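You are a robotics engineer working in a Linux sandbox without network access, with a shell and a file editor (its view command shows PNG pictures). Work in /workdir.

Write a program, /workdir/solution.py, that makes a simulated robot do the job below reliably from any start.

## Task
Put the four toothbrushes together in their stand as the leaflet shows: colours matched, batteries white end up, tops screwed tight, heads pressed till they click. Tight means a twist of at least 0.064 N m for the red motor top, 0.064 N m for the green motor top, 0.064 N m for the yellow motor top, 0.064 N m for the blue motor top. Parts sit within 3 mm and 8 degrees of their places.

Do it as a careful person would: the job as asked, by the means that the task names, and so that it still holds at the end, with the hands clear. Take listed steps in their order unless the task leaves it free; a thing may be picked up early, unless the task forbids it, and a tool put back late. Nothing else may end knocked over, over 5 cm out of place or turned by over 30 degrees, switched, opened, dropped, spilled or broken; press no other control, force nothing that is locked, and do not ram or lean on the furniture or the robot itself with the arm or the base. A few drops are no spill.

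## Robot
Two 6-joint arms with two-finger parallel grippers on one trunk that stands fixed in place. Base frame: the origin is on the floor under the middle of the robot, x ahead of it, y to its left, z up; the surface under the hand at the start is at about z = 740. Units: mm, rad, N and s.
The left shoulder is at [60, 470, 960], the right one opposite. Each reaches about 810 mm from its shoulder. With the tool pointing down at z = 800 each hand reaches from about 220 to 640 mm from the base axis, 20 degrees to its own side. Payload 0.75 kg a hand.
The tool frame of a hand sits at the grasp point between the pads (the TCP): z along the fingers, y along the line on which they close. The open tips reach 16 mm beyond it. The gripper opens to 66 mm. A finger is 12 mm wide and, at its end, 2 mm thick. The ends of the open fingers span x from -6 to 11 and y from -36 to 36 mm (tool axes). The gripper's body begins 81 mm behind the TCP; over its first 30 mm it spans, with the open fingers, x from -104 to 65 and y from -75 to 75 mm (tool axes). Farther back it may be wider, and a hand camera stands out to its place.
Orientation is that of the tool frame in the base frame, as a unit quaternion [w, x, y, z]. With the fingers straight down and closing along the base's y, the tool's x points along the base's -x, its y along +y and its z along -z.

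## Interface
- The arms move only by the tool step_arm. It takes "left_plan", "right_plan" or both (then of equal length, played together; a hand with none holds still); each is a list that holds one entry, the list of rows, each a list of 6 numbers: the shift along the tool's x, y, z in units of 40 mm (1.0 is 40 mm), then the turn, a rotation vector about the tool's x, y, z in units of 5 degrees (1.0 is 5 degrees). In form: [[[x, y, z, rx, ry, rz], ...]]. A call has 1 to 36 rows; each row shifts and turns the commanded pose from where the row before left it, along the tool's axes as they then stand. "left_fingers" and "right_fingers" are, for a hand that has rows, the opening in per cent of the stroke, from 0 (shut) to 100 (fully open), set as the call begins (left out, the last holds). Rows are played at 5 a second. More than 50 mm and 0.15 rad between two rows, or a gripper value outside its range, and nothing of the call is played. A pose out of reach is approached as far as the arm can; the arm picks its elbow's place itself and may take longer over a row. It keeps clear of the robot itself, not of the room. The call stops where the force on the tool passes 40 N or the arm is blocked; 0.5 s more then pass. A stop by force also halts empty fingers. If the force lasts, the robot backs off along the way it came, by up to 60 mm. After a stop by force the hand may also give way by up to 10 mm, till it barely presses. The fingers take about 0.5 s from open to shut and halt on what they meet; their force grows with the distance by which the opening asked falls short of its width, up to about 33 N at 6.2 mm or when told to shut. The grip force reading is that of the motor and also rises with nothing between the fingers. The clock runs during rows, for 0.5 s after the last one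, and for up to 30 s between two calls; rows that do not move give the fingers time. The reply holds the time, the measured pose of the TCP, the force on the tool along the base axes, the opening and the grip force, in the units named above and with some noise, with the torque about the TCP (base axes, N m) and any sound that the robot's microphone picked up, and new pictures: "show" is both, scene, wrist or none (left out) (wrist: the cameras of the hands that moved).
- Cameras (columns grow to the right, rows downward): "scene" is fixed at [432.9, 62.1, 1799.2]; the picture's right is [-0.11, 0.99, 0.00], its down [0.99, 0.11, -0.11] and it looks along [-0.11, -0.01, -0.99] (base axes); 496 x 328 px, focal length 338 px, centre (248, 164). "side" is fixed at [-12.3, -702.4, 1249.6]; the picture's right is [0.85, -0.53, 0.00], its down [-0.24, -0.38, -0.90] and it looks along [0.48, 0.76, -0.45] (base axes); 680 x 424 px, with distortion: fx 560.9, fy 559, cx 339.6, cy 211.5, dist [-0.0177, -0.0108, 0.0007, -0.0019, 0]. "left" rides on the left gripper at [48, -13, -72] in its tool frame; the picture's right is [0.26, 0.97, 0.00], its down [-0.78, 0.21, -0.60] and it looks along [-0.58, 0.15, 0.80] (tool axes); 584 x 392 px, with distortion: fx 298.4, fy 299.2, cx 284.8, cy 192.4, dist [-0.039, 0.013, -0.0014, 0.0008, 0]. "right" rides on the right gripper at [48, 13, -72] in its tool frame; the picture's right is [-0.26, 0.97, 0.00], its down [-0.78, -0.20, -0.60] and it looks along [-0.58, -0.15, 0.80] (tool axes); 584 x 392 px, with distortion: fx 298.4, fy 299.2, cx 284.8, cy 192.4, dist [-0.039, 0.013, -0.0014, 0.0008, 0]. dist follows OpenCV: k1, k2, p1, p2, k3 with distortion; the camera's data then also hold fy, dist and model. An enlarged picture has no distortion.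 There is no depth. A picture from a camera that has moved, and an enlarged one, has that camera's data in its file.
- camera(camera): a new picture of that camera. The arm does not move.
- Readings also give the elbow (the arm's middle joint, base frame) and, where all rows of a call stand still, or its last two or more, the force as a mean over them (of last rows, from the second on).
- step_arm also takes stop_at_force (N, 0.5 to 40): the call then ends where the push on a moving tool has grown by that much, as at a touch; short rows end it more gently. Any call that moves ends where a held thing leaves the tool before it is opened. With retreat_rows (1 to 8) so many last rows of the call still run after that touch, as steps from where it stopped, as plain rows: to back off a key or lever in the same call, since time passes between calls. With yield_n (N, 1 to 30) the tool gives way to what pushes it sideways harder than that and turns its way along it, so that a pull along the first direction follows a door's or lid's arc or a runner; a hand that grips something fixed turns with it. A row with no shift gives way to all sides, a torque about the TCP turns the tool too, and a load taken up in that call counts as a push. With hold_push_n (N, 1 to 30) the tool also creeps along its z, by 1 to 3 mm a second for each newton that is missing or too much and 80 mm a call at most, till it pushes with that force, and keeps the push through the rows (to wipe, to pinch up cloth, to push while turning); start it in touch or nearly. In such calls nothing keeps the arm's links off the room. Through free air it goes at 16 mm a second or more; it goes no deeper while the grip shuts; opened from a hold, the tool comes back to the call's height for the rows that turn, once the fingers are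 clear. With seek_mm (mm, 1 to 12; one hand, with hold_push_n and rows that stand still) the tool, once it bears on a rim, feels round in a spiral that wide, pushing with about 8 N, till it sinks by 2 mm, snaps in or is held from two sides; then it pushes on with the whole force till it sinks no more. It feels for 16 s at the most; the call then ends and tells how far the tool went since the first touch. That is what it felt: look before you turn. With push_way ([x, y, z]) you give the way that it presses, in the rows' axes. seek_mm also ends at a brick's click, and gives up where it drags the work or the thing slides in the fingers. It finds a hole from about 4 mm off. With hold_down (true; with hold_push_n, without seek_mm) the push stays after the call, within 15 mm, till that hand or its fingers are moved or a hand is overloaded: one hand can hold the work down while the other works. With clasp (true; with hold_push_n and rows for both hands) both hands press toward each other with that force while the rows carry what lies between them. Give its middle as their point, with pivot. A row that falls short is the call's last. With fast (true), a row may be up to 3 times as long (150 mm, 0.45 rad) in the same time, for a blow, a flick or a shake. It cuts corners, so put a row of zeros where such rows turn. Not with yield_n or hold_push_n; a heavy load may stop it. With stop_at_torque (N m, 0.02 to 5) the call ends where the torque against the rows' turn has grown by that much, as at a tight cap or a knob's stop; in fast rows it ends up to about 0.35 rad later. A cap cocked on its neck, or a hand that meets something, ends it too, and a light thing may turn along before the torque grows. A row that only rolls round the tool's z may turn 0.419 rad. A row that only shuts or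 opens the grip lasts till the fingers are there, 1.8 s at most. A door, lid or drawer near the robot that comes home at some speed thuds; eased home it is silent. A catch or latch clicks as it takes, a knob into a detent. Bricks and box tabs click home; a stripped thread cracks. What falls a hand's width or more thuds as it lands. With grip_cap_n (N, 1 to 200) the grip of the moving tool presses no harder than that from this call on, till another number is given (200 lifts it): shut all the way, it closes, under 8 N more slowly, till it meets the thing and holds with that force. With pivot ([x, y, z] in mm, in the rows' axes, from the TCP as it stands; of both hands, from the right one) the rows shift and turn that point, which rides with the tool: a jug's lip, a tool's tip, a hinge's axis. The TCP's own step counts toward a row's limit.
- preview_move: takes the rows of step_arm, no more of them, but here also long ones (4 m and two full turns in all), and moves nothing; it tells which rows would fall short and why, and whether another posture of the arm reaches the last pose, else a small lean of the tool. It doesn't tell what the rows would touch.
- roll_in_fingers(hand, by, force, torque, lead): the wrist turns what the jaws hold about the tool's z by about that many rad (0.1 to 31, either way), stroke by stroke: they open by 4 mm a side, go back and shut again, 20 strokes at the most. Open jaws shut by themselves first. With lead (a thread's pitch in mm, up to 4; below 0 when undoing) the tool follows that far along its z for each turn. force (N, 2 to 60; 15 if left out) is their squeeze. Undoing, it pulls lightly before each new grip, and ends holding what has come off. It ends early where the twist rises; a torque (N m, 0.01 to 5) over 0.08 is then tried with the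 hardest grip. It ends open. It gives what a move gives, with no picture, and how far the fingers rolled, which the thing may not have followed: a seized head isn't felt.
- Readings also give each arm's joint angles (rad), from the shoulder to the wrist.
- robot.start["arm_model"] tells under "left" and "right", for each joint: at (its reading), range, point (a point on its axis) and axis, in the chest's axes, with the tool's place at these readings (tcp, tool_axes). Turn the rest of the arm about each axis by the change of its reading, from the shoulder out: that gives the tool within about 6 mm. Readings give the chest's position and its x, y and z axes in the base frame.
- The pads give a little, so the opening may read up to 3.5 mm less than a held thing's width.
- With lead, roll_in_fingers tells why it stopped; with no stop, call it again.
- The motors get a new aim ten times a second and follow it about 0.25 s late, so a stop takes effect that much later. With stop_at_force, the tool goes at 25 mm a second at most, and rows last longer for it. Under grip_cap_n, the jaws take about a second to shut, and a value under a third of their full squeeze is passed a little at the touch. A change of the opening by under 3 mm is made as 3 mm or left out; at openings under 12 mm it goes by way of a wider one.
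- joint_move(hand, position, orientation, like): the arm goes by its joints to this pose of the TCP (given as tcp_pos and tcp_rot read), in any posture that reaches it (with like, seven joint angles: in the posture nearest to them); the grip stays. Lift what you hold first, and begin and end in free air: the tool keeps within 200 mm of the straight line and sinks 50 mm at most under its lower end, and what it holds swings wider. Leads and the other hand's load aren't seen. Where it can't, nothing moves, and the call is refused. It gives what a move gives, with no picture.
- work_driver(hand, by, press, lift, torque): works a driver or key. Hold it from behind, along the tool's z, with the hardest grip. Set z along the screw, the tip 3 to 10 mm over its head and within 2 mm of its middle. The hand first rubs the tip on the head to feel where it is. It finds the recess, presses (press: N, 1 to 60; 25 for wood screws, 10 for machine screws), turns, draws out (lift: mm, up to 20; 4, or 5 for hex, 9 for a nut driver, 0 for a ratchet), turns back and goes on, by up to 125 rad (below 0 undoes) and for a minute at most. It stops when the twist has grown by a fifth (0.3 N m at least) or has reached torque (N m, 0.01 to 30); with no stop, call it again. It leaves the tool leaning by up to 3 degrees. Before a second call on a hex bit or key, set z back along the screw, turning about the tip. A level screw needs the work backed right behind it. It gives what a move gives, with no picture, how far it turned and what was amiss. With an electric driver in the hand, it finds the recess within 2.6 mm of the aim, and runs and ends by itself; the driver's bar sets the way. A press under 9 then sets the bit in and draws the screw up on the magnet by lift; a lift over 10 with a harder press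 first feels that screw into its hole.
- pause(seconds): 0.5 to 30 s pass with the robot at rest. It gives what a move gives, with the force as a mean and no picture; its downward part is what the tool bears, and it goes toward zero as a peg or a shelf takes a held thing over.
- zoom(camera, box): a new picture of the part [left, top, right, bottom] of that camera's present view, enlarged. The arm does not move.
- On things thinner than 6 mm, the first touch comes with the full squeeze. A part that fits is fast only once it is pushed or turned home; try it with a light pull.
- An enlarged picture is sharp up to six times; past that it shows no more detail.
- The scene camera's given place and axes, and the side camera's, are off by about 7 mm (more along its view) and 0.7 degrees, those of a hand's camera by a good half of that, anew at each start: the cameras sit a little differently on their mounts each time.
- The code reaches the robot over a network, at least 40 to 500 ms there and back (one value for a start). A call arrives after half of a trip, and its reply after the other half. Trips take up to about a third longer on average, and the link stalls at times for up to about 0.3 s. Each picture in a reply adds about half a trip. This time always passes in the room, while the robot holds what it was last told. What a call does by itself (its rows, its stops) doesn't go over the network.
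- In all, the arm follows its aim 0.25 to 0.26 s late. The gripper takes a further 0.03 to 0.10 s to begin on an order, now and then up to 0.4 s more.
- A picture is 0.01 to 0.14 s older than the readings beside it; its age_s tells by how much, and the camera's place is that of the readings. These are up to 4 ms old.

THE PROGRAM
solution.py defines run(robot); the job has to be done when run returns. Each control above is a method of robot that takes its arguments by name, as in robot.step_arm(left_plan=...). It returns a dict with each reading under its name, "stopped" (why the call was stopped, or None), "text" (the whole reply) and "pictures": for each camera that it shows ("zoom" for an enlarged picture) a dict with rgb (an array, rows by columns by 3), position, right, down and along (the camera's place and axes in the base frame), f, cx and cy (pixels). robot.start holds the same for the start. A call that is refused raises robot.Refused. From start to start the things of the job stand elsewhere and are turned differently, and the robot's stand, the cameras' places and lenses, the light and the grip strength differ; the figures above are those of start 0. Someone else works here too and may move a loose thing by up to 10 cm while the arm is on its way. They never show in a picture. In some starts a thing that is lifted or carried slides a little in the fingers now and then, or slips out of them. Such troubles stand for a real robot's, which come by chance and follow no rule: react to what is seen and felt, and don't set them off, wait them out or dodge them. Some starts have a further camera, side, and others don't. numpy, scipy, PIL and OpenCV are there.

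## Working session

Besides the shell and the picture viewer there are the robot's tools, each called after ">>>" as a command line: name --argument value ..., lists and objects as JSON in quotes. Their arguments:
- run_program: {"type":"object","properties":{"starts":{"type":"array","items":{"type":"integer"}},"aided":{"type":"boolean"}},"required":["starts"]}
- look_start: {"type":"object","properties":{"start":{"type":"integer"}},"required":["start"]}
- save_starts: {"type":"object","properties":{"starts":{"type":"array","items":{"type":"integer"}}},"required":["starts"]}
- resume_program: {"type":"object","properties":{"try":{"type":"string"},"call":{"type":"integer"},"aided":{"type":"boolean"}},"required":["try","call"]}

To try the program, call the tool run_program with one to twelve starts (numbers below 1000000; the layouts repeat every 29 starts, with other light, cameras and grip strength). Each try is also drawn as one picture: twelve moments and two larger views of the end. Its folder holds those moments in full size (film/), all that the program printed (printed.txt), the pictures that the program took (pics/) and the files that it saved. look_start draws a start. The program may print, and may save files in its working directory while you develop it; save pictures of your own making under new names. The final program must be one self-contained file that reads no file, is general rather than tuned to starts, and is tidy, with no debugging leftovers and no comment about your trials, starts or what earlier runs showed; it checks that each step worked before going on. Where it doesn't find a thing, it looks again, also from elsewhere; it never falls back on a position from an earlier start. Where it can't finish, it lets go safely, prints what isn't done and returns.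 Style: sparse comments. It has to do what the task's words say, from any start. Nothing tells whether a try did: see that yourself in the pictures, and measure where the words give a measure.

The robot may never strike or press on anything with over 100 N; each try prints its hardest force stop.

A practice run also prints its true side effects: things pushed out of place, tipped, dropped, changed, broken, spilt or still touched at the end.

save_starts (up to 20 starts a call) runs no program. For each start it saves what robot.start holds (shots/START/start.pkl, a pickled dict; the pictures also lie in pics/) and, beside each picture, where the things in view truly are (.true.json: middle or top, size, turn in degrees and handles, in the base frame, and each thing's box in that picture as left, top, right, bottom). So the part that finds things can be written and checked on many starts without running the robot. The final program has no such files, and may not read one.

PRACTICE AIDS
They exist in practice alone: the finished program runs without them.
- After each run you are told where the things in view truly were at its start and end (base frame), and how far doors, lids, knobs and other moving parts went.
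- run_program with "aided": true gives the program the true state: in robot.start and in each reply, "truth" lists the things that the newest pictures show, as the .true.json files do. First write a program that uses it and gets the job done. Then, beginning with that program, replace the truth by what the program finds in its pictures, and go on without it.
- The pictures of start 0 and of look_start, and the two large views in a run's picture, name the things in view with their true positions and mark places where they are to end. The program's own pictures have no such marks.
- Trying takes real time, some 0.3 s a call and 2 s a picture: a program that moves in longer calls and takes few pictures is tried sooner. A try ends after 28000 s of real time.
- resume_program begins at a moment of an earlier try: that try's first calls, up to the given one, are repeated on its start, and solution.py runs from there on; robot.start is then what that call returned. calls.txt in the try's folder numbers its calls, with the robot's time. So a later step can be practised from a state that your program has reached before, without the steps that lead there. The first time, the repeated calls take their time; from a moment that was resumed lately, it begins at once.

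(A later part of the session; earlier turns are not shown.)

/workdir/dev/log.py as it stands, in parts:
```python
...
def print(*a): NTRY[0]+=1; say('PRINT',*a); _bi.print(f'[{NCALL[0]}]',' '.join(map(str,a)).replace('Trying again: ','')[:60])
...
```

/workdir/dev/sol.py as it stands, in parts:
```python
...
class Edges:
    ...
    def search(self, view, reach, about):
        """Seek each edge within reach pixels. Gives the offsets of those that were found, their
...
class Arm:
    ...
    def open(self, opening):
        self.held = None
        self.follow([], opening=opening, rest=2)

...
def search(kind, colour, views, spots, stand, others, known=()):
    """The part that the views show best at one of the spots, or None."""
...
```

>>> run_program --starts '[116,117,118,119,120,121,122,123,124,125,126,127]' --aided true

```text
start 116: the program ran to its end; ended at 1004 s after 462 calls; force stops 4, the hardest at 86 N; side effects: none; picture: runs/033_start116/film.png
truly, at the start (base frame, mm): red brush handle middle [608.0, 299.0, 780.0], turned 82.0 degrees; purple battery middle [399.0, 305.0, 775.0], turned 27.0 degrees; red name ring middle [344.0, 148.0, 754.0], turned -23.0 degrees; green brush handle middle [510.0, 325.0, 790.0], turned -52.0 degrees; purple battery middle [350.0, 21.0, 775.0], turned 140.0 degrees; green name ring middle [347.0, 319.0, 754.0], turned 96.0 degrees; yellow brush handle middle [451.0, -252.0, 790.0], turned 2.0 degrees; purple battery middle [407.0, -212.0, 775.0], turned 81.0 degrees; yellow name ring middle [308.0, -177.0, 754.0], turned 86.0 degrees; blue brush handle middle [589.0, -293.0, 780.0], turned -51.0 degrees; purple battery middle [315.0, 66.0, 775.0], turned -60.0 degrees; blue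 name ring middle [345.0, -204.0, 754.0], turned 136.0 degrees; red motor top middle [540.0, 276.0, 763.0], turned -84.0 degrees; white brush head middle [513.0, 183.0, 784.0], turned -90.0 degrees; green motor top middle [624.0, 259.0, 753.0], turned 42.0 degrees; white brush head middle [513.0, 243.0, 784.0], turned -90.0 degrees
truly, at the end (base frame, mm): red brush handle middle [418.0, 94.0, 798.0], turned 58.0 degrees; purple battery middle [417.0, 94.0, 821.0], turned 10.0 degrees; red name ring middle [327.0, 139.0, 754.0], turned -21.0 degrees; green brush handle middle [420.0, 33.0, 798.0], turned -131.0 degrees; purple battery middle [420.0, -28.0, 821.0], turned 132.0 degrees; green name ring middle [325.0, 310.0, 754.0], turned 97.0 degrees; yellow brush handle middle [421.0, -28.0, 798.0], turned 148.0 degrees; purple battery middle [424.0, -92.0, 821.0], turned -24.0 degrees; yellow name ring middle [301.0, -187.0, 754.0], turned 87.0 degrees; blue brush handle middle [424.0, -91.0, 798.0], turned -147.0 degrees; purple battery middle [420.0, 33.0, 821.0], turned -41.0 degrees; blue name ring middle [339.0, -213.0, 754.0], turned 138.0 degrees; red motor top middle [480.0, 150.0, 763.0], turned -167.0 degrees; white brush head middle [500.0, 179.0, 785.0], turned -82.0 degrees; green motor top middle [624.0, 259.0, 753.0], turned 42.0 degrees; white brush head middle [496.0, 240.0, 784.0], turned 90.0 degrees
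[328] the left hand does not get to its place.
[412] the red top is not in its place.
[441] stopped in row 1 (left hand): the force on the tool passed i
[448] stopped in row 4 (left hand): the force on the tool passed i
[453] stopped in row 2 (left hand): the force on the tool passed i
[462] Giving up: stopped in row 11 (left hand): the force on the t
[462] Stopped: a step failed every time.
[462] Not done on the blue brush: ring, head.
[462] Not done on the yellow brush: top, ring, head.
[462] Not done on the green brush: top, ring, head.
[462] Not done on the red brush: top, ring, head.
CRASH RuntimeError('dev limit')

start 117: the program ran to its end; ended at 2590 s after 1102 calls; force stops 0; side effects: none; picture: runs/033_start117/film.png
truly, at the start (base frame, mm): red brush handle middle [498.0, 380.0, 753.0], turned 4.0 degrees; purple battery middle [324.0, 37.0, 747.0], turned 89.0 degrees; red name ring middle [492.0, 204.0, 754.0], turned 157.0 degrees; green brush handle middle [576.0, 293.0, 790.0], turned -52.0 degrees; purple battery middle [346.0, 168.0, 765.0], turned 32.0 degrees; green name ring middle [462.0, 297.0, 754.0], turned 63.0 degrees; yellow brush handle middle [632.0, -300.0, 780.0], turned -44.0 degrees; purple battery middle [389.0, -25.0, 775.0], turned -143.0 degrees; yellow name ring middle [346.0, -60.0, 744.0], turned -91.0 degrees; blue brush handle middle [526.0, -302.0, 790.0], turned 180.0 degrees; purple battery middle [326.0, -202.0, 747.0], turned 92.0 degrees; blue name ring middle [466.0, -201.0, 754.0], turned -90.0 degrees; red motor top middle [636.0, 314.0, 753.0], turned 135.0 degrees; white brush head middle [563.0, 183.0, 784.0], turned -90.0 degrees; green motor top middle [640.0, 258.0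, 753.0], turned -59.0 degrees; white brush head middle [563.0, 243.0, 784.0], turned -90.0 degrees
truly, at the end (base frame, mm): red brush handle middle [486.0, 101.0, 798.0], turned -121.0 degrees; red name ring middle [486.0, 100.0, 889.0], turned 144.0 degrees; green brush handle middle [487.0, 40.0, 798.0], turned -145.0 degrees; green name ring middle [487.0, 40.0, 889.0], turned 147.0 degrees; yellow brush handle middle [487.0, -22.0, 798.0], turned -129.0 degrees; yellow name ring middle [488.0, -22.0, 889.0], turned -30.0 degrees; blue brush handle middle [487.0, -84.0, 798.0], turned 58.0 degrees; blue name ring middle [488.0, -84.0, 889.0], turned 43.0 degrees; red motor top middle [486.0, 101.0, 868.0], turned 146.0 degrees; white brush head middle [447.0, 75.0, 790.0], turned -124.0 degrees; green motor top middle [487.0, 40.0, 868.0], turned 85.0 degrees; white brush head middle [485.0, 101.0, 927.0], turned -94.0 degrees; yellow motor top middle [487.0, -22.0, 868.0], turned 86.0 degrees; white brush head middle [490.0, 7.0, 793.0], turned -133.0 degrees; blue motor top middle [487.0, -84.0, 868.0], turned -125.0 degrees; white brush head middle [486.0, -84.0, 928.0], turned -85.0 degrees
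[876] the head is not in its place.
[976] the head is not in its place.
[1018] the head is not where it was.
[1039] the head is not where it was.
[1080] the head is not where it was.
[1101] Giving up: the head is not where it was.
[1101] Stopped: a step failed every time.
[1101] Not done on the yellow brush: head.
[1101] Not done on the green brush: head.

start 118: the program ran to its end; ended at 2749 s after 1199 calls; force stops 1, the hardest at 40 N; side effects: none; picture: runs/033_start118/film.png
truly, at the start (base frame, mm): red brush handle middle [521.0, 360.0, 790.0], turned 94.0 degrees; purple battery middle [388.0, 392.0, 765.0], turned 10.0 degrees; green brush handle middle [476.0, 307.0, 790.0], turned -101.0 degrees; purple battery middle [349.0, 279.0, 775.0], turned 162.0 degrees; green name ring middle [430.0, 392.0, 744.0], turned -71.0 degrees; yellow brush handle middle [476.0, -116.0, 790.0], turned -81.0 degrees; purple battery middle [327.0, 21.0, 775.0], turned -50.0 degrees; blue brush handle middle [455.0, -237.0, 790.0], turned -90.0 degrees; purple battery middle [360.0, -228.0, 775.0], turned -136.0 degrees; blue name ring middle [357.0, -184.0, 754.0], turned 80.0 degrees; red motor top middle [577.0, 342.0, 753.0], turned -63.0 degrees; white brush head middle [513.0, 233.0, 784.0], turned -90.0 degrees; green motor top middle [455.0, 233.0, 790.0], turned -90.0 degrees; white brush head middle [513.0, 293.0, 784.0], turned -90.0 degrees; yellow motor top middle [505.0, -261.0, 763.0], turned -174.0 degrees; white brush head middle [514.0, -117.0, 784.0], turned -90.0 degrees
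truly, at the end (base frame, mm): red brush handle middle [435.0, 152.0, 798.0], turned -114.0 degrees; purple battery middle [435.0, 153.0, 821.0], turned -148.0 degrees; red name ring middle [435.0, 153.0, 889.0], turned 28.0 degrees; green brush handle middle [436.0, 91.0, 798.0], turned 85.0 degrees; purple battery middle [436.0, 91.0, 821.0], turned 17.0 degrees; yellow brush handle middle [437.0, 29.0, 798.0], turned -145.0 degrees; purple battery middle [436.0, 29.0, 821.0], turned -166.0 degrees; blue brush handle middle [437.0, -33.0, 798.0], turned -153.0 degrees; purple battery middle [437.0, -33.0, 821.0], turned -107.0 degrees; blue name ring middle [437.0, -33.0, 889.0], turned -124.0 degrees; red motor top middle [435.0, 152.0, 868.0], turned 41.0 degrees; white brush head middle [435.0, 91.0, 927.0], turned -87.0 degrees; green motor top middle [436.0, 91.0, 868.0], turned -43.0 degrees; white brush head middle [433.0, 152.0, 927.0], turned -93.0 degrees; yellow motor top middle [437.0, 29.0, 868.0], turned 61.0 degrees; white brush head middle [321.0, 72.0, 757.0], turned -19.0 degrees
[745] stopped in row 3 (right hand): the force on the tool passed 
[755] the head is not where it was.
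[791] the head is not seen in the fingers.
[860] the head is not seen in the fingers.
[899] the head is not in its place.
[944] the head is not in its place.
[1090] the head is not in its place.
[1113] the head is not where it was.
[1135] the head is not where it was.
[1199] the head is not where it was.
CRASH RuntimeError('dev limit')

start 119: the program ran to its end; ended at 1136 s after 482 calls; force stops 0; side effects: none; picture: runs/033_start119/film.png
truly, at the start (base frame, mm): red brush handle middle [455.0, 343.0, 790.0], turned -90.0 degrees; purple battery middle [346.0, 374.0, 775.0], turned 90.0 degrees; green brush handle middle [454.0, 285.0, 790.0], turned 59.0 degrees; purple battery middle [296.0, 426.0, 765.0], turned -155.0 degrees; green name ring middle [291.0, 230.0, 744.0], turned 134.0 degrees; yellow brush handle middle [457.0, -69.0, 790.0], turned 52.0 degrees; purple battery middle [331.0, 81.0, 775.0], turned -116.0 degrees; yellow name ring middle [352.0, 29.0, 754.0], turned 133.0 degrees; blue brush handle middle [455.0, -187.0, 790.0], turned -90.0 degrees; purple battery middle [365.0, -214.0, 775.0], turned 41.0 degrees; blue name ring middle [323.0, -10.0, 754.0], turned 140.0 degrees; red motor top middle [610.0, 367.0, 753.0], turned 62.0 degrees; white brush head middle [513.0, 283.0, 784.0], turned -90.0 degrees; green motor top middle [497.0, 391.0, 763.0], turned -100.0 degrees; white brush head middle [513.0, 343.0, 784.0], turned -90.0 degrees; yellow motor top middle [473.0, -145.0, 763.0], turned -30.0 degrees
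truly, at the end (base frame, mm): red brush handle middle [435.0, 202.0, 798.0], turned 166.0 degrees; purple battery middle [436.0, 141.0, 821.0], turned 78.0 degrees; red name ring middle [307.0, 343.0, 754.0], turned -113.0 degrees; green brush handle middle [436.0, 141.0, 798.0], turned 12.0 degrees; green name ring middle [291.0, 230.0, 744.0], turned 134.0 degrees; yellow brush handle middle [434.0, 78.0, 798.0], turned 172.0 degrees; purple battery middle [435.0, 77.0, 821.0], turned -124.0 degrees; yellow name ring middle [353.0, 29.0, 754.0], turned 133.0 degrees; blue brush handle middle [436.0, 17.0, 798.0], turned -98.0 degrees; purple battery middle [436.0, 17.0, 821.0], turned 163.0 degrees; blue name ring middle [324.0, -10.0, 754.0], turned 140.0 degrees; red motor top middle [435.0, 202.0, 868.0], turned -12.0 degrees; white brush head middle [514.0, 283.0, 784.0], turned -90.0 degrees; green motor top middle [500.0, 391.0, 763.0], turned -14.0 degrees; white brush head middle [514.0, 343.0, 784.0], turned -90.0 degrees; yellow motor top middle [475.0, -143.0, 763.0], turned 56.0 degrees
[154] the straight way is out of reach.
[482] the two hands do not fit round the red brush.
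[482] the two hands do not fit round the red brush.
[482] the two hands do not fit round the red brush.
[482] the two hands do not fit round the red brush.
[482] the two hands do not fit round the red brush.
[482] Giving up: the two hands do not fit round the red brush.
[482] Stopped: a step failed every time.
[482] Not done on the blue brush: ring, head.
[482] Not done on the yellow brush: top, ring, head.
[482] Not done on the green brush: top, ring, head.
[482] Not done on the red brush: ring, head, tightening.
CRASH RuntimeError('dev limit')

start 120: the program ran to its end; ended at 2511 s after 995 calls; force stops 0; side effects: none; picture: runs/033_start120/film.png
truly, at the start (base frame, mm): red brush handle middle [517.0, 376.0, 790.0], turned -95.0 degrees; purple battery middle [421.0, 340.0, 775.0], turned 165.0 degrees; red name ring middle [352.0, 398.0, 744.0], turned -148.0 degrees; green brush handle middle [455.0, 353.0, 790.0], turned -90.0 degrees; purple battery middle [293.0, -37.0, 765.0], turned -101.0 degrees; green name ring middle [409.0, 391.0, 749.0], turned 118.0 degrees; yellow brush handle middle [455.0, -132.0, 790.0], turned 0.0 degrees; purple battery middle [370.0, -279.0, 765.0], turned 122.0 degrees; yellow name ring middle [387.0, -206.0, 754.0], turned 79.0 degrees; blue brush handle middle [608.0, -185.0, 780.0], turned 78.0 degrees; purple battery middle [350.0, -103.0, 775.0], turned -55.0 degrees; blue name ring middle [294.0, 14.0, 744.0], turned 106.0 degrees; red motor top middle [585.0, 338.0, 753.0], turned 66.0 degrees; white brush head middle [513.0, 233.0, 784.0], turned -90.0 degrees; green motor top middle [512.0, 334.0, 763.0], turned 127.0 degrees; white brush head middle [513.0, 293.0, 784.0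], turned -90.0 degrees
truly, at the end (base frame, mm): red brush handle middle [435.0, 149.0, 798.0], turned 98.0 degrees; purple battery middle [436.0, 149.0, 821.0], turned 1.0 degrees; red name ring middle [436.0, 149.0, 889.0], turned -90.0 degrees; green brush handle middle [436.0, 88.0, 798.0], turned 55.0 degrees; purple battery middle [436.0, 89.0, 821.0], turned -130.0 degrees; green name ring middle [436.0, 88.0, 889.0], turned -12.0 degrees; yellow brush handle middle [436.0, 25.0, 798.0], turned -5.0 degrees; purple battery middle [437.0, -35.0, 821.0], turned 157.0 degrees; yellow name ring middle [436.0, 25.0, 889.0], turned -3.0 degrees; blue brush handle middle [436.0, -35.0, 798.0], turned -55.0 degrees; purple battery middle [437.0, 25.0, 821.0], turned 102.0 degrees; blue name ring middle [437.0, -35.0, 889.0], turned 164.0 degrees; red motor top middle [435.0, 149.0, 868.0], turned -21.0 degrees; white brush head middle [514.0, 233.0, 784.0], turned -90.0 degrees; green motor top middle [436.0, 88.0, 868.0], turned 47.0 degrees; white brush head middle [481.0, 279.0, 757.0], turned -69.0 degrees
[519] the left hand does not get to its place.
[760] the fingers did not close on the part.
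[876] the head is not seen in the fingers.
[886] the head is not where it was.
[908] the head is not where it was.
[930] the head is not where it was.
[973] the head is not where it was.
[995] Giving up: the head is not where it was.
[995] Stopped: a step failed every time.
[995] Not done on the blue brush: head.
[995] Not done on the yellow brush: head.
[995] Not done on the green brush: head.
[995] Not done on the red brush: head.
CRASH RuntimeError('dev limit')

start 121: the program ran to its end; ended at 2488 s after 990 calls; force stops 0; side effects: none; picture: runs/033_start121/film.png
truly, at the start (base frame, mm): red brush handle middle [455.0, 293.0, 790.0], turned -90.0 degrees; purple battery middle [390.0, 351.0, 775.0], turned 71.0 degrees; red name ring middle [329.0, 187.0, 754.0], turned 79.0 degrees; green brush handle middle [584.0, 336.0, 780.0], turned 56.0 degrees; purple battery middle [355.0, 275.0, 775.0], turned -173.0 degrees; green name ring middle [290.0, 342.0, 744.0], turned 89.0 degrees; yellow brush handle middle [568.0, -181.0, 780.0], turned -109.0 degrees; purple battery middle [338.0, -2.0, 775.0], turned -130.0 degrees; yellow name ring middle [413.0, -185.0, 754.0], turned -3.0 degrees; blue brush handle middle [594.0, -229.0, 780.0], turned 161.0 degrees; purple battery middle [421.0, -230.0, 775.0], turned 78.0 degrees; blue name ring middle [398.0, -278.0, 744.0], turned -32.0 degrees; red motor top middle [486.0, 422.0, 753.0], turned 89.0 degrees; white brush head middle [513.0, 233.0, 784.0], turned -90.0 degrees; green motor top middle [455.0, 233.0, 790.0], turned -90.0 degrees; white brush head middle [513.0, 293.0, 784.0], turned -90.0 degrees
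truly, at the end (base frame, mm): red brush handle middle [435.0, 153.0, 798.0], turned 161.0 degrees; red name ring middle [435.0, 153.0, 889.0], turned 86.0 degrees; green brush handle middle [436.0, 91.0, 798.0], turned -53.0 degrees; green name ring middle [437.0, 91.0, 889.0], turned -172.0 degrees; yellow brush handle middle [436.0, 29.0, 798.0], turned -153.0 degrees; yellow name ring middle [436.0, 30.0, 889.0], turned -108.0 degrees; blue brush handle middle [436.0, -33.0, 798.0], turned 2.0 degrees; blue name ring middle [436.0, -32.0, 889.0], turned -52.0 degrees; red motor top middle [435.0, 153.0, 868.0], turned -126.0 degrees; white brush head middle [514.0, 234.0, 784.0], turned -90.0 degrees; green motor top middle [436.0, 91.0, 868.0], turned 52.0 degrees; white brush head middle [435.0, 91.0, 928.0], turned -92.0 degrees; yellow motor top middle [436.0, 29.0, 868.0], turned 88.0 degrees; white brush head middle [434.0, 153.0, 927.0], turned -88.0 degrees; blue motor top middle [436.0, -33.0, 868.0], turned 153.0 degrees; white brush head middle [434.0, -33.0, 927.0], turned -85.0 degrees
[95] stopped in row 8 (left hand): the held thing left the tool; 
[530] stopped in row 4 (right hand): the held thing left the tool;
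[728] the head is not where it was.
[749] the head is not where it was.
[884] the head is not where it was.
[905] the head is not where it was.
[926] the head is not where it was.
[948] the head is not where it was.
[969] the head is not where it was.
[990] Giving up: the head is not where it was.
[990] Stopped: a step failed every time.
[990] Not done on the yellow brush: head.
CRASH RuntimeError('dev limit')

start 122: the program ran to its end; ended at 3035 s after 1381 calls; force stops 0; side effects: none; picture: runs/033_start122/film.png
truly, at the start (base frame, mm): red brush handle middle [613.0, 262.0, 780.0], turned 166.0 degrees; purple battery middle [362.0, -53.0, 775.0], turned -99.0 degrees; red name ring middle [439.0, 298.0, 754.0], turned -101.0 degrees; green brush handle middle [526.0, 297.0, 790.0], turned -123.0 degrees; purple battery middle [387.0, 176.0, 775.0], turned 63.0 degrees; green name ring middle [439.0, 340.0, 749.0], turned 25.0 degrees; yellow brush handle middle [637.0, -286.0, 780.0], turned -45.0 degrees; purple battery middle [363.0, -11.0, 775.0], turned -97.0 degrees; yellow name ring middle [360.0, -225.0, 754.0], turned -55.0 degrees; blue brush handle middle [505.0, -287.0, 790.0], turned -90.0 degrees; purple battery middle [321.0, 17.0, 747.0], turned 93.0 degrees; blue name ring middle [488.0, -241.0, 754.0], turned -140.0 degrees; red motor top middle [614.0, 313.0, 753.0], turned -87.0 degrees; white brush head middle [563.0, 183.0, 784.0], turned -90.0 degrees; green motor top middle [504.0, 194.0, 763.0], turned 93.0 degrees; white brush head middle [563.0, 243.0, 784.0], turned -90.0 degrees
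truly, at the end (base frame, mm): red brush handle middle [484.0, 102.0, 798.0], turned 25.0 degrees; purple battery middle [485.0, -84.0, 821.0], turned 32.0 degrees; red name ring middle [483.0, 103.0, 889.0], turned 101.0 degrees; green brush handle middle [483.0, 40.0, 798.0], turned 82.0 degrees; purple battery middle [484.0, 102.0, 821.0], turned 52.0 degrees; green name ring middle [483.0, 41.0, 889.0], turned -122.0 degrees; yellow brush handle middle [485.0, -22.0, 798.0], turned -108.0 degrees; purple battery middle [485.0, -23.0, 821.0], turned 112.0 degrees; yellow name ring middle [486.0, -22.0, 889.0], turned -176.0 degrees; blue brush handle middle [485.0, -84.0, 798.0], turned 71.0 degrees; purple battery middle [483.0, 40.0, 821.0], turned 107.0 degrees; blue name ring middle [485.0, -84.0, 889.0], turned 134.0 degrees; red motor top middle [484.0, 102.0, 868.0], turned -38.0 degrees; white brush head middle [482.0, 103.0, 927.0], turned -93.0 degrees; green motor top middle [483.0, 40.0, 868.0], turned 92.0 degrees; white brush head middle [482.0, 40.0, 928.0], turned -90.0 degrees
[67] the blue handle is not in its place.
[955] the head is not in its place.
[977] the head is not in its place.
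[1072] the head is not in its place.
[1146] the head is not where it was.
[1168] the head is not where it was.
[1231] no head for the yellow brush is to be found.
[1253] the head is not where it was.
[1317] the head is not where it was.
[1381] Giving up: the head is not where it was.
[1381] Stopped: a step failed every time.
[1381] Not done on the yellow brush: head.
CRASH RuntimeError('dev limit')

start 123: the program ran to its end; ended at 3370 s after 1359 calls; force stops 1, the hardest at 42 N; side effects: none; picture: runs/033_start123/film.png
truly, at the start (base frame, mm): red brush handle middle [405.0, 343.0, 790.0], turned -90.0 degrees; purple battery middle [263.0, 353.0, 775.0], turned 102.0 degrees; red name ring middle [284.0, 196.0, 754.0], turned 152.0 degrees; green brush handle middle [373.0, 493.0, 753.0], turned -176.0 degrees; purple battery middle [334.0, 313.0, 775.0], turned 28.0 degrees; green name ring middle [256.0, 267.0, 754.0], turned -47.0 degrees; yellow brush handle middle [422.0, -112.0, 790.0], turned -73.0 degrees; purple battery middle [269.0, -224.0, 765.0], turned 34.0 degrees; yellow name ring middle [353.0, -229.0, 744.0], turned -71.0 degrees; blue brush handle middle [527.0, -159.0, 780.0], turned 139.0 degrees; purple battery middle [370.0, -158.0, 775.0], turned 88.0 degrees; blue name ring middle [288.0, 43.0, 754.0], turned -69.0 degrees; red motor top middle [438.0, 402.0, 763.0], turned 118.0 degrees; white brush head middle [463.0, 283.0, 784.0], turned -90.0 degrees; green motor top middle [538.0, 376.0, 753.0], turned 139.0 degrees; white brush head middle [463.0, 343.0, 784.0], turned -90.0 degrees
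truly, at the end (base frame, mm): red brush handle middle [386.0, 200.0, 798.0], turned 108.0 degrees; purple battery middle [386.0, 200.0, 821.0], turned -80.0 degrees; red name ring middle [387.0, 200.0, 889.0], turned -123.0 degrees; green brush handle middle [386.0, 139.0, 798.0], turned -1.0 degrees; purple battery middle [386.0, 139.0, 821.0], turned -94.0 degrees; green name ring middle [386.0, 139.0, 889.0], turned -3.0 degrees; yellow brush handle middle [386.0, 77.0, 798.0], turned -115.0 degrees; purple battery middle [386.0, 15.0, 821.0], turned 120.0 degrees; yellow name ring middle [387.0, 76.0, 889.0], turned -110.0 degrees; blue brush handle middle [386.0, 15.0, 798.0], turned 5.0 degrees; purple battery middle [386.0, 77.0, 821.0], turned -111.0 degrees; blue name ring middle [387.0, 15.0, 889.0], turned -177.0 degrees; red motor top middle [386.0, 200.0, 868.0], turned -70.0 degrees; white brush head middle [464.0, 283.0, 784.0], turned -91.0 degrees; green motor top middle [386.0, 139.0, 868.0], turned 59.0 degrees; white brush head middle [384.0, 138.0, 927.0], turned -91.0 degrees
[448] the right hand does not get to its place.
[643] the straight way is out of reach.
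[895] the head is not where it was.
[1007] the head is not seen in the fingers.
[1053] the head is not seen in the fingers.
[1090] the head is not in its place.
[1231] the head is not where it was.
[1253] the head is not where it was.
[1316] no head for the yellow brush is to be found.
[1359] the head is not where it was.
CRASH RuntimeError('dev limit')

start 124: the program ran to its end; ended at 2439 s after 1084 calls; force stops 0; side effects: none; picture: runs/033_start124/film.png
truly, at the start (base frame, mm): red brush handle middle [514.0, 290.0, 790.0], turned -139.0 degrees; purple battery middle [374.0, 116.0, 775.0], turned 21.0 degrees; red name ring middle [342.0, 11.0, 748.0], turned 88.0 degrees; green brush handle middle [650.0, 257.0, 753.0], turned 94.0 degrees; purple battery middle [479.0, 346.0, 765.0], turned -29.0 degrees; green name ring middle [386.0, -36.0, 754.0], turned -12.0 degrees; yellow brush handle middle [654.0, -234.0, 780.0], turned -52.0 degrees; purple battery middle [395.0, -298.0, 775.0], turned 69.0 degrees; yellow name ring middle [382.0, -73.0, 754.0], turned 147.0 degrees; blue brush handle middle [505.0, -287.0, 790.0], turned -90.0 degrees; purple battery middle [387.0, 51.0, 775.0], turned -166.0 degrees; blue name ring middle [359.0, -326.0, 744.0], turned 175.0 degrees; red motor top middle [554.0, 356.0, 753.0], turned 106.0 degrees; white brush head middle [563.0, 183.0, 784.0], turned -90.0 degrees; green motor top middle [505.0, 183.0, 790.0], turned -90.0 degrees; white brush head middle [563.0, 243.0, 784.0], turned -90.0 degrees
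truly, at the end (base frame, mm): red brush handle middle [488.0, 103.0, 798.0], turned 75.0 degrees; purple battery middle [488.0, 41.0, 821.0], turned -98.0 degrees; red name ring middle [488.0, 103.0, 889.0], turned -79.0 degrees; green brush handle middle [488.0, 41.0, 798.0], turned -51.0 degrees; purple battery middle [488.0, 103.0, 821.0], turned -81.0 degrees; green name ring middle [488.0, 40.0, 889.0], turned -9.0 degrees; yellow brush handle middle [488.0, -22.0, 798.0], turned -78.0 degrees; purple battery middle [488.0, -83.0, 821.0], turned 162.0 degrees; yellow name ring middle [489.0, -22.0, 889.0], turned 121.0 degrees; blue brush handle middle [488.0, -83.0, 798.0], turned 157.0 degrees; purple battery middle [488.0, -22.0, 821.0], turned 79.0 degrees; blue name ring middle [487.0, -82.0, 889.0], turned 43.0 degrees; red motor top middle [488.0, 103.0, 868.0], turned -21.0 degrees; white brush head middle [565.0, 183.0, 784.0], turned -90.0 degrees; green motor top middle [488.0, 41.0, 868.0], turned 42.0 degrees; white brush head middle [565.0, 243.0, 784.0], turned -90.0 degrees
[200] stopped in row 2 (right hand): the arm was blocked (hand on 
[670] the green top had not caught its thread.
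[895] the yellow top is not seen.
[939] the blue ring has slid too far in the fingers.
[1063] the head is not where it was.
[1084] there is no way to take the head.
[1084] there is no way to take the head.
[1084] there is no way to take the head.
[1084] there is no way to take the head.
[1084] Giving up: there is no way to take the head.
[1084] Stopped: a step failed every time.
[1084] Not done on the blue brush: head.
[1084] Not done on the yellow brush: head.
[1084] Not done on the green brush: head.
[1084] Not done on the red brush: head.

start 125: the program ran to its end; ended at 2800 s after 1074 calls; force stops 0; side effects: none; picture: runs/033_start125/film.png
truly, at the start (base frame, mm): red brush handle middle [621.0, 260.0, 780.0], turned 76.0 degrees; purple battery middle [367.0, 92.0, 775.0], turned 84.0 degrees; red name ring middle [370.0, 124.0, 754.0], turned 158.0 degrees; green brush handle middle [505.0, 303.0, 790.0], turned -90.0 degrees; purple battery middle [412.0, 265.0, 775.0], turned 35.0 degrees; green name ring middle [339.0, 12.0, 748.0], turned 62.0 degrees; yellow brush handle middle [505.0, -227.0, 790.0], turned -90.0 degrees; purple battery middle [379.0, -264.0, 775.0], turned 173.0 degrees; yellow name ring middle [435.0, -263.0, 754.0], turned -150.0 degrees; blue brush handle middle [518.0, -169.0, 790.0], turned -136.0 degrees; purple battery middle [404.0, -304.0, 775.0], turned 114.0 degrees; blue name ring middle [370.0, 54.0, 754.0], turned 74.0 degrees; red motor top middle [553.0, 278.0, 763.0], turned -153.0 degrees; white brush head middle [563.0, 183.0, 784.0], turned -90.0 degrees; green motor top middle [510.0, 237.0, 763.0], turned 164.0 degrees; white brush head middle [563.0, 243.0, 784.0],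 turned -90.0 degrees
truly, at the end (base frame, mm): red brush handle middle [486.0, 101.0, 798.0], turned -97.0 degrees; red name ring middle [487.0, 101.0, 889.0], turned -114.0 degrees; green brush handle middle [486.0, 39.0, 798.0], turned 146.0 degrees; green name ring middle [486.0, 38.0, 889.0], turned -20.0 degrees; yellow brush handle middle [486.0, -23.0, 798.0], turned 175.0 degrees; yellow name ring middle [486.0, -22.0, 889.0], turned 115.0 degrees; blue brush handle middle [486.0, -84.0, 798.0], turned 93.0 degrees; blue name ring middle [485.0, -84.0, 889.0], turned 54.0 degrees; red motor top middle [486.0, 101.0, 868.0], turned 21.0 degrees; white brush head middle [564.0, 183.0, 784.0], turned -90.0 degrees; green motor top middle [486.0, 39.0, 868.0], turned 97.0 degrees; white brush head middle [564.0, 243.0, 784.0], turned -90.0 degrees; yellow motor top middle [486.0, -23.0, 868.0], turned -33.0 degrees; white brush head middle [564.0, -167.0, 784.0], turned -90.0 degrees; blue motor top middle [486.0, -84.0, 868.0], turned -22.0 degrees; white brush head middle [484.0, -84.0, 927.0], turned -75.0 degrees
[778] the yellow top is not seen.
[889] the straight way is out of reach.
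[989] the head is not in its place.
[990] the head is not where it was.
[1011] the head is not where it was.
[1032] the head is not where it was.
[1053] the head is not where it was.
[1074] Giving up: the head is not where it was.
[1074] Stopped: a step failed every time.
[1074] Not done on the blue brush: head.
[1074] Not done on the yellow brush: head.
[1074] Not done on the green brush: head.
[1074] Not done on the red brush: head.
CRASH RuntimeError('dev limit')

start 126: the program ran to its end; ended at 1959 s after 675 calls; force stops 0; side effects: none; picture: runs/033_start126/film.png
truly, at the start (base frame, mm): red brush handle middle [368.0, 382.0, 753.0], turned -173.0 degrees; purple battery middle [300.0, 153.0, 775.0], turned -155.0 degrees; red name ring middle [275.0, 289.0, 754.0], turned -116.0 degrees; green brush handle middle [405.0, 303.0, 790.0], turned -90.0 degrees; purple battery middle [344.0, 302.0, 775.0], turned -67.0 degrees; green name ring middle [294.0, 59.0, 754.0], turned 66.0 degrees; yellow brush handle middle [405.0, -227.0, 790.0], turned -90.0 degrees; purple battery middle [274.0, -76.0, 775.0], turned -100.0 degrees; yellow name ring middle [308.0, -280.0, 754.0], turned -104.0 degrees; blue brush handle middle [564.0, -290.0, 780.0], turned -3.0 degrees; purple battery middle [263.0, -211.0, 775.0], turned 47.0 degrees; blue name ring middle [328.0, -238.0, 754.0], turned -161.0 degrees; red motor top middle [558.0, 293.0, 753.0], turned 78.0 degrees; white brush head middle [463.0, 183.0, 784.0], turned -90.0 degrees; green motor top middle [505.0, 354.0, 753.0], turned 77.0 degrees; white brush head middle [463.0, 243.0, 784.0], turned -90.0 degrees
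truly, at the end (base frame, mm): red brush handle middle [386.0, 100.0, 798.0], turned -15.0 degrees; purple battery middle [300.0, 153.0, 775.0], turned -155.0 degrees; red name ring middle [275.0, 289.0, 754.0], turned -116.0 degrees; green brush handle middle [386.0, 38.0, 798.0], turned -128.0 degrees; purple battery middle [373.0, 284.0, 775.0], turned 94.0 degrees; green name ring middle [294.0, 59.0, 754.0], turned 66.0 degrees; yellow brush handle middle [384.0, -24.0, 798.0], turned 94.0 degrees; purple battery middle [274.0, -76.0, 775.0], turned -100.0 degrees; yellow name ring middle [308.0, -280.0, 754.0], turned -104.0 degrees; blue brush handle middle [384.0, -86.0, 798.0], turned 18.0 degrees; purple battery middle [384.0, -86.0, 821.0], turned -63.0 degrees; blue name ring middle [328.0, -238.0, 754.0], turned -161.0 degrees; red motor top middle [558.0, 293.0, 753.0], turned 78.0 degrees; white brush head middle [464.0, 183.0, 784.0], turned -90.0 degrees; green motor top middle [505.0, 354.0, 753.0], turned 77.0 degrees; white brush head middle [464.0, 243.0, 784.0], turned -90.0 degrees
[249] the battery does not go in.
[332] the battery does not go in.
[416] the battery does not go in.
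[501] the battery does not go in.
[584] the battery does not go in.
[666] Giving up: the battery does not go in.
[675] Stopped: a step failed every time.
[675] Not done on the blue brush: top, ring, head.
[675] Not done on the yellow brush: battery, top, ring, head.
[675] Not done on the green brush: battery, top, ring, head.
[675] Not done on the red brush: battery, top, ring, head.
CRASH RuntimeError('dev limit')

start 127: the program ran to its end; ended at 2465 s after 923 calls; force stops 0; side effects: pj pile is still touched; picture: runs/033_start127/film.png
truly, at the start (base frame, mm): red brush handle middle [614.0, 305.0, 780.0], turned -163.0 degrees; purple battery middle [307.0, -22.0, 775.0], turned 92.0 degrees; red name ring middle [314.0, 397.0, 744.0], turned 127.0 degrees; green brush handle middle [449.0, 454.0, 753.0], turned -1.0 degrees; purple battery middle [322.0, 91.0, 775.0], turned -130.0 degrees; green name ring middle [293.0, 40.0, 744.0], turned 164.0 degrees; yellow brush handle middle [454.0, -152.0, 790.0], turned 105.0 degrees; purple battery middle [336.0, -201.0, 775.0], turned -168.0 degrees; yellow name ring middle [330.0, -250.0, 754.0], turned -8.0 degrees; blue brush handle middle [585.0, -206.0, 780.0], turned 140.0 degrees; purple battery middle [328.0, -111.0, 775.0], turned 83.0 degrees; blue name ring middle [343.0, 1.0, 754.0], turned -55.0 degrees; red motor top middle [562.0, 323.0, 753.0], turned -86.0 degrees; white brush head middle [513.0, 233.0, 784.0], turned -90.0 degrees; green motor top middle [455.0, 233.0, 790.0], turned -90.0 degrees; white brush head middle [513.0, 293.0, 784.0], turned -90.0 degrees
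truly, at the end (base frame, mm): red brush handle middle [436.0, 153.0, 798.0], turned 12.0 degrees; red name ring middle [436.0, 154.0, 889.0], turned 53.0 degrees; green brush handle middle [436.0, 90.0, 798.0], turned -111.0 degrees; green name ring middle [437.0, 90.0, 889.0], turned 105.0 degrees; yellow brush handle middle [436.0, 29.0, 798.0], turned 97.0 degrees; yellow name ring middle [436.0, 29.0, 889.0], turned -133.0 degrees; blue brush handle middle [436.0, -33.0, 798.0], turned 61.0 degrees; blue name ring middle [437.0, -34.0, 889.0], turned -54.0 degrees; red motor top middle [436.0, 153.0, 868.0], turned 27.0 degrees; white brush head middle [514.0, 234.0, 784.0], turned -90.0 degrees; green motor top middle [436.0, 90.0, 868.0], turned -72.0 degrees; white brush head middle [514.0, 294.0, 784.0], turned -90.0 degrees; yellow motor top middle [436.0, 29.0, 868.0], turned 59.0 degrees; white brush head middle [514.0, -116.0, 784.0], turned -90.0 degrees; blue motor top middle [436.0, -33.0, 868.0], turned 26.0 degrees; white brush head middle [390.0, -26.0, 789.0], turned -65.0 degrees
[810] the head is not in its place.
[832] the head is not where it was.
[859] the head is not where it was.
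[881] the head is not where it was.
[902] the head is not where it was.
[923] Giving up: the head is not where it was.
[923] Stopped: a step failed every time.
[923] Not done on the blue brush: head.
[923] Not done on the yellow brush: head.
[923] Not done on the green brush: head.
[923] Not done on the red brush: head.
CRASH RuntimeError('dev limit')
```

```bash
cd /workdir && for r in runs/033*; do echo $r $(tail -1 $r/log.txt); done; for s in 117 121; do echo "#### $s"; grep -n "MOUNT head" runs/033_start$s/log.txt | head -3; done; ./lv 033_start117 840 880 "view\|settle" | cut -c1-200
```

```text
runs/033_start116 [462 1004s] END wall 2738.86 cpu 120.46
runs/033_start117 [1102 2590s] END wall 6468.28 cpu 225.18
runs/033_start118 [1199 2749s] END wall 7509.47 cpu 253.41
runs/033_start119 [482 1136s] END wall 3102.72 cpu 94.70
runs/033_start120 [995 2511s] END wall 5772.86 cpu 218.92
runs/033_start121 [990 2488s] END wall 5566.18 cpu 280.66
runs/033_start122 [1381 3035s] END wall 7886.96 cpu 243.51
runs/033_start123 [1359 3369s] END wall 8257.13 cpu 285.18
runs/033_start124 [1084 2436s] END wall 6069.87 cpu 185.76
runs/033_start125 [1074 2800s] END wall 7098.35 cpu 194.56
runs/033_start126 [675 1959s] END wall 6432.77 cpu 103.05
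runs/033_start127 [923 2465s] END wall 5701.81 cpu 217.31
#### 117
618:[749 1694s] === MOUNT head blue brush
648:[781 1752s] === MOUNT head red brush
675:[812 1805s] === MOUNT head green brush
#### 121
620:[726 1743s] === MOUNT head blue brush
629:[728 1754s] === MOUNT head blue brush
652:[749 1823s] === MOUNT head blue brush
[845 1877s]   bear 2.50  moved [ 0.5 -0.2 -1.3] foot [  0.7  -0.9 148.8] F [-0.4, 0.3, 5.2] Tq [-0.04, 0.05, 0.01]
[846 1894s]    > ['the left tool went since the first touch: [-0.6, 0.2, -0.1]']
[846 1894s]   bear 4 3 moved [-0.9  0.4 -0.2] foot [  0.2  -0.8 148.6] F [6.6, -6.3, 12.6] Tq [0.12, 0.03, 0.05]
[848 1901s]   watch right from [-200.  -49.   83.]
[849 1901s]   align right [-1.2  0.1 -2.6] [0.86]
[849 1901s]   align left [-1.1  1.1 -1.1] [0.79]
[849 1901s]   held True foot [ 3.9 -1.7 -3.8] turn [ 1.   2.2 17.4] [0.41, 0.28, 0.17, 0.15, 0.18, 0.38, 0.2, 0.14, 0.16] [0.14, 0.2] TRUE [482.0, 38.0, 953.0] t1 y-104.0
[849 1901s]   draw way [0.7 0.7 0. ] lean 0.00
[853 1906s]   align left [-1.5 -1.1  2.5] [0.76]
[853 1906s]   align right [-0.  -0.3 -0.2] [0.85]
[853 1906s]   held True foot [ 0.  -0.2  0.2] turn [-1.6 -1.2  2.8] [0.41, 0.23, 0.14, 0.2, 0.22, 0.16, 0.24, 0.14, 0.33] [0.35, 0.18] TRUE [481.0, 42.0, 958.0] t3 y-121.0
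[856 1912s]   bear 2.50  moved [ 0.5 -0.7 -2.8] foot [  0.9  -0.9 146.3] F [-2.2, 1.2, 5.2] Tq [-0.2, -0.19, -0.01]
[865 1923s]  press False [  1.2   3.7 -35.4]
[868 1926s]   align right [ 0.7 -1.6  0.3] [0.86]
[870 1937s]   watch left from [-57. 204.  96.]
[871 1937s]   align left [-0.7 -1.7  2.8] [0.78]
[872 1942s]   watch left from [-173.  -16.   71.]
[873 1942s]   align left [ 0.1 -1.7 -0. ] [0.91]
[875 1953s]   watch right from [ -72. -146.   94.]
[876 1953s]   align right [ 1.  -0.9 -0.5] [0.76]
[876 1953s]  inspect head False [ 0.  0. -0.] [ 0.  0. -0.] [0.11, 0.09, 0.09, 0.08] TRUE [485.0, 101.0, 927.0] t1 y-94.0
[876 1953s]  !! mount the head is not in its place
[876 1953s] PRINT Trying again: the head is not in its place.
[876 1953s] let_go
[876 1953s] === MOUNT head green brush
[876 1953s]  survey
```

```bash
cd /workdir && cat src/50_finding.py
```

```text
# ---------------------------------------------------------------- finding things

def grid(x, y, spacing):
    return np.mgrid[x[0]:x[1]:spacing, y[0]:y[1]:spacing, 0:1].reshape(3, -1).T


def around(point, radius, spacing):
    return grid(*(point[:2, None] + [-radius, radius]), spacing)


class Evidence:
    """The colours that some views show beside the things that are known."""

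    def __init__(self, views, known=()):
        self.views, self.free, self.layers = views, [], {}
        for view in views:
            mask = view.hidden.copy()
            for thing in known:
                thing.paint(view, mask, 1)
            self.free.append(np.float32(mask == 0))

    def share(self, name, middles, offsets, normals=None):
        """For each middle, the share of the points around it that are seen in a colour."""
        total = np.zeros((len(middles), 2))
        for k, view in enumerate(self.views):
            inside = np.flatnonzero(view.frames(view.project(middles), -view.f * norm(offsets).max() / 300))
            if (k, name) not in self.layers:
                self.layers[k, name] = cv2.merge([self.free[k] * view.map(name), self.free[k]])
            for chunk in np.array_split(inside, len(inside) // 20000 + 1) if len(inside) else ():
                v = (np.float32((middles[chunk] - view.eye) @ view.T[:3, :3])[:, None]
                     + np.float32(offsets @ view.T[:3, :3]))
                uv = v[..., :2] * (view.f / np.maximum(v[..., 2:], 1)) + view.centre
                seen = cv2.remap(self.layers[k, name], np.float32(uv), None, cv2.INTER_NEAREST)
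                weight = np.ones(seen.shape[:2]) if normals is None else 2 * ramp(
                    unit(view.eye - middles[chunk]) @ normals.T, 0.1, 0.4)
                total[chunk] += (weight[:, None] @ seen)[:, 0] / len(offsets)
        return total[:, 0] / (total[:, 1] + 0.15 * np.sqrt(len(self.views)) + len(self.views) / 30)


class Leaflet:
    """The leaflet that leans back behind the mat; its pose is that of its lower edge."""
    HALF, BACK, HIGH = 210, 145, 262

    def __init__(self, views, stand):
        evidence, best = Evidence(views, [stand]), -1
        spots = apply(stand.T, grid((125, 300), (-250, 250), 5)) + (TABLE + 5) * UP
        slope = unit([self.BACK, 0, self.HIGH])
        for yaw in np.arange(-20, 21, 4) * DEG:
            R = stand.T[:3, :3] @ rot_z(yaw)
            inner, outer = (np.array([y * EY + d * slope for y in np.linspace(-190, 190, 7)] + [
                side * (self.HALF - d) * EY + t * slope for side in (-1, 1) for t in (20, 60, 110, 170)]) @ R.T
                for d in (6, -12))
            score = evidence.share('light', spots, inner) - evidence.share('light', spots, outer)
            if score.max() > best:
                best, self.T = score.max(), pose(R, spots[score.argmax()])

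    def distance(self, X):
        L = apply(inv(self.T), X)
        return np.max([L @ unit([-self.HIGH, 0, self.BACK]), np.abs(L[..., 1]) - self.HALF,
                       L[..., 2] - self.HIGH, -L[..., 0]], 0) - 4

    def paint(self, view, mask, grow=0):
        if apply(inv(self.T), view.eye) @ [-self.HIGH, 0, self.BACK] < 0:
            view.paint(mask, apply(self.T, [[t * self.BACK, y * self.HALF, t * self.HIGH]
                                            for t in (0, 1) for y in (-1, 1)]), grow)


def cloth_outline(view):
    """The patches in the colours of the towel and the shirt that are too large to be parts."""
    mask = np.uint8(cv2.blur(view.map('towel') + view.map('shirt'), (7, 7)) > 0.4) & (view.hidden == 0)
    outline = np.zeros_like(mask)
    for contour in cv2.findContours(mask, cv2.RETR_EXTERNAL, cv2.CHAIN_APPROX_SIMPLE)[0]:
        scale = view.f / view.depth(view.cast(contour.mean((0, 1)), MAT + 30))
        if cv2.contourArea(contour) > 1500 * scale ** 2:
            patch = cv2.drawContours(np.zeros_like(mask), [contour], 0, 1, -1)
            cut = not view.shows(contour[:, 0] + np.array([[[4, 4]], [[-4, -4]]]), 0).all()
            if distance_transform_edt(patch).max() > (20 if cut else 30) * scale:
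                outline |= cv2.dilate(patch, np.ones((5, 5), np.uint8))
    return outline


class Cloths:
    """The space that the towel and the shirt take up, carved from their outlines."""
    CELL, CORNER, SIZE = 8, np.array([150, -700, TABLE + 4]), (88, 184, 24)

    def __init__(self, views):
        X = self.CORNER + self.CELL * np.moveaxis(np.indices(self.SIZE), 0, -1)
        shown, seen, towel = np.zeros((3,) + self.SIZE)
        for view in views:
            uv, outline = view.project(X), cloth_outline(view)
            visible = view.shows(uv)
            shown, seen = shown + visible * view.at(outline, uv), seen + visible
            towel += visible * view.at(view.map('towel') - view.map('shirt'), uv)
            view.hidden |= outline
        solid = np.cumprod((shown > 0.6 * seen) & (X[..., 2] < TABLE + np.where(towel > 0, 105, 40)), 2)
        solid[-1, -1, -1] = 1
        self.field = self.CELL * distance_transform_edt(1 - solid)

    def distance(self, X):
        cells = np.clip(np.round((X - self.CORNER) / self.CELL), 0, np.subtract(self.SIZE, 1)).astype(int)
        return self.field[cells[..., 0], cells[..., 1], cells[..., 2]]


def rests(kind):
    """The ways in which a part can rest, and how likely each is."""
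    yaws = rot_z(np.arange(0, 360, 15) * DEG)
    lying = yaws @ rot_y(np.pi / 2)
    ways = {'head': [(yaws[::2], 1)] + [(lying[::2] @ rot_z(a * DEG), 0.6) for a in (0, 110, 250)],
            'ring': [(yaws[:1], 1), (lying[:12:2], 0.85), (yaws[::2] @ rot_y(50 * DEG), 0.8)],
            'top': [(yaws[:1], 1), (lying, 1)]}.get(kind, [(yaws[:1], 1), (lying, 1), ([DOWN], 0.7)])
    return [(R, odds) for group, odds in ways for R in group]


def guesses(part, evidence, spots, stand):
    """Poses of rest at the spots that explain the colours in the views, the best first."""
    X, normals, names = part.surface()
    found, likely, hull = [], {}, part.hull()
    spots = spots + np.outer(stand.ground(spots), UP)
    for R, odds in rests(part.kind):
        low, high = (hull @ R[2]).min(), (hull @ R[2]).max()
        # the lower flank of a standing part mirrors the table
        true_colour = (X @ R[2] > low + 0.4 * (high - low)) | (names == 'light') | (high - low < 40)
        key = X[true_colour & (names == part.colour)].mean(0)
        height = key @ R[2] - low
        level = round(height / 4)
        if level not in likely:
            out = np.vstack([circle(0, 1, count=4)[0], [UP] if height < 20 else np.zeros((0, 3))])
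            score = evidence.share(part.colour, spots + height * UP, 4 * out, out)
            best = np.argsort(-score)[:300]
            likely[level] = spots[best[score[best] > 0.1]]
        middles, score = likely[level] + height * UP, 1
        for name in set(names):
            own = true_colour & (names == name)
            share = evidence.share(name, middles, (X[own] - key) @ R.T, normals[own] @ R.T)
            score = score * share ** (1 if name == part.colour else 0.5)
        found += [(odds * score[k], odds, pose(R, middles[k] - R @ key)) for k in np.argsort(-score)[:25]]
    return sorted(found, key=lambda guess: -guess[0])


def resting(part, shift, lift):
    """What is known of a part that rests somewhere near its present pose."""
    lean = 0.3 if abs(part.axis[2]) > 0.99 else 8
    return certainty([shift, shift, lift, lean, lean, 15])


def search(kind, colour, views, spots, stand, others, known=()):
    """The part that the views show best at one of the spots, or None."""
    evidence = Evidence(views, [stand, *others, *known])
    best, tried = (None, 0.1), []
    for score, odds, T in guesses(Part(kind, colour, np.eye(4)), evidence, spots, stand):
        part = Part(kind, colour, T)
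        if len(tried) == (6 if kind != 'ring' else 10) or np.sqrt(score * odds) < best[1]:
            break
        if any(norm(part.middle - p) < 12 and part.axis @ a > 0.85 for p, a in tried):
            continue
        tried.append((part.middle, part.axis))
        sharp = [view.f / norm(view.eye - part.middle) * view.shows(view.project(part.hull())).mean() ** 2
                 for view in views]
        clear = [views[k] for k in np.argsort(sharp)[::-1][:4] if sharp[k] > 0.1]
        share = fit_part(part, clear, resting(part, 5, 2), (5, 3, 2, 1.2), others) if clear else 0
        if np.sqrt(score * odds) * share > best[1]:
            best = (part, np.sqrt(score * odds) * share)
    return best[0]


def slides(arm, views, others):
    """Poses between the fingers that explain the colours in the views, the best first."""
    part, evidence, found = arm.held, Evidence(views, others), []
    X, normals, names = part.surface()
    X, pad = X - part.length / 2 * UP, apply(arm.T, 9 * UP)
    for tip in np.arange(-96, 97, 12) * DEG:
        R = arm.T[:3, :3] @ rot_y(tip) @ arm.hold[:3, :3]
        reach = np.array([WIDTH[part.kind] / 2 + 3, part.length / 2 + 6])
        steps = grid(*np.c_[-reach, reach], 2.5)
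        middles = pad + steps[:, :2] @ [np.cross(arm.T[:3, 1], R[:, 2]), R[:, 2]]
        score = np.prod([evidence.share(name, middles, X[names == name] @ R.T, normals[names == name] @ R.T)
                         for name in set(names)], 0)
        found += [(score[k], pose(R, middles[k] - part.length / 2 * R[:, 2])) for k in np.argsort(-score)[[0, 6]]]
    return [T for _, T in sorted(found, key=lambda guess: -guess[0])[:8]]
```

```bash
cd /workdir && cat > dev/hs.py <<'E'
import sys,glob,re
for run in sorted(glob.glob('/workdir/runs/'+sys.argv[1]+'*')):
    out=[];on=False
    for l in open(run+'/log.txt'):
        m=re.match(r'\[(\d+) \d+s\]\s*(.*)',l)
        if not m: continue
        n,t=m[1],m[2]
        if t.startswith('=== '):
            on=('MOUNT '+sys.argv[2]) in t
            if on: out.append(f'\n {n} {t.split()[3][:1].upper()}:')
        if not on: continue
        y=re.search(r' t(\d+) y(-?\d+)',t); y=f't{y[1]}y{y[2]}' if y else ''
        if t.startswith('plan'): p=re.search(r'(left|right) cost (\S+) take (\S+) give (\S+).*tip s (\S+)',t); s=f'{p[1][0]}{p[3]}/{p[4]}s{float(p[5]):.0f}'+('S' if 'STAGE' in t else ''); (out[-1]==s or (len(out)>1 and out[-2]==s)) or out.append(s)
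        if t.startswith('measure'): out.append('M'+re.search(r'\] \[(\S+?)[,\]]',t)[1][1:]+'')
        if t.startswith('held'): out.append(f"h{t.split()[1][0]}{max(eval(re.findall(r'(\[[0-9., ]*\])',t)[-2 if 'TRUE' not in t else -3]) or [0]):.2f}{y}@{n}".replace('0.','.',1))
        if t.startswith('bear'): out.append('b'+('s' if re.match(r'bear \S+ 3',t) else '')+re.findall(r'(\d+\.\d*) *\] F',t)[0])
        if t.startswith('press'): out.append('P'+t.split()[1][0]+re.findall(r'(-?\d+\.\d*) *\]',t)[0])
        if t.startswith('inspect'): out.append(f"I{t.split()[2 if sys.argv[2] in('head','battery') else 3][0]}{y}")
        if t.startswith('PRINT'): out.append('!'+t[-22:])
    if out: print(run[-3:],' '.join(out))
E
python3 dev/hs.py 033 head | cut -c1-330
```

```text
117 
 749 B: r10/10s10 M.92 hT.41t0y-90@761 hT.39t0y-90@764 b145.7 PT-24.2 ITt0y-90 l10/10s10 
 781 R: M.89 l10/10s10 hT.47t1y-88@796 hT.53t0y-92@799 b143.6 PT-9. ITt1y-93 l20/20s10 
 812 G: M.59 l20/20s10 hT.41t0y-92@824 hT.53t2y-104@827 b149.2 bs148.9 hT.51t2y-101@839 b148.8 bs148.6 hT.41t1y-104@849 hT.41t3y-121@853 b146.3 PF-35.4 IFt1y-94 !d is not in its place. 
 876 G: r30/30s11 M.61 hF.29t1y-90@911 hT.46t1y-90@914 b149.2 bs149.6 hT.45t3y-90@927 b149.4 bs149.5 hT.40t4y-79@938 hF.35t4y-73@942 b149.8 bs149.6 hF.35t4y-73@953 b134.7 PF-0.8 IFt0y-94 !d is not in its place. 
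 976 G: r50/50s12 !d is not where it was. 
 1018 G: r-10/-10s10S !d is not where it was. 
 1039 G: r50/50s12 !d is not where it was. 
 1080 G: r0/0s10S !d is not where it was. !tep failed every time. !he yellow brush: head. !the green brush: head.Traceback (most recent call last):
  File "/workdir/dev/hs.py", line 15, in <module>
    if t.startswith('held'): out.append(f"h{t.split()[1][0]}{max(eval(re.findall(r'(\[[0-9., ]*\])',t)[-2 if 'TRUE' not in t else -3]) or [0]):.2f}{y}@{n}".replace('0.','.',1))
                                                                 ~~~~^^^^^^^^^^^^^^^^^^^^^^^^^^^^^^^^^^^^^^^^^^^^^^^^^^^^^^^^^^^^^^^^^
  File "<string>", line 1
    [0. 0. 0.]
     ^^^^^
SyntaxError: invalid syntax. Perhaps you forgot a comma?
```

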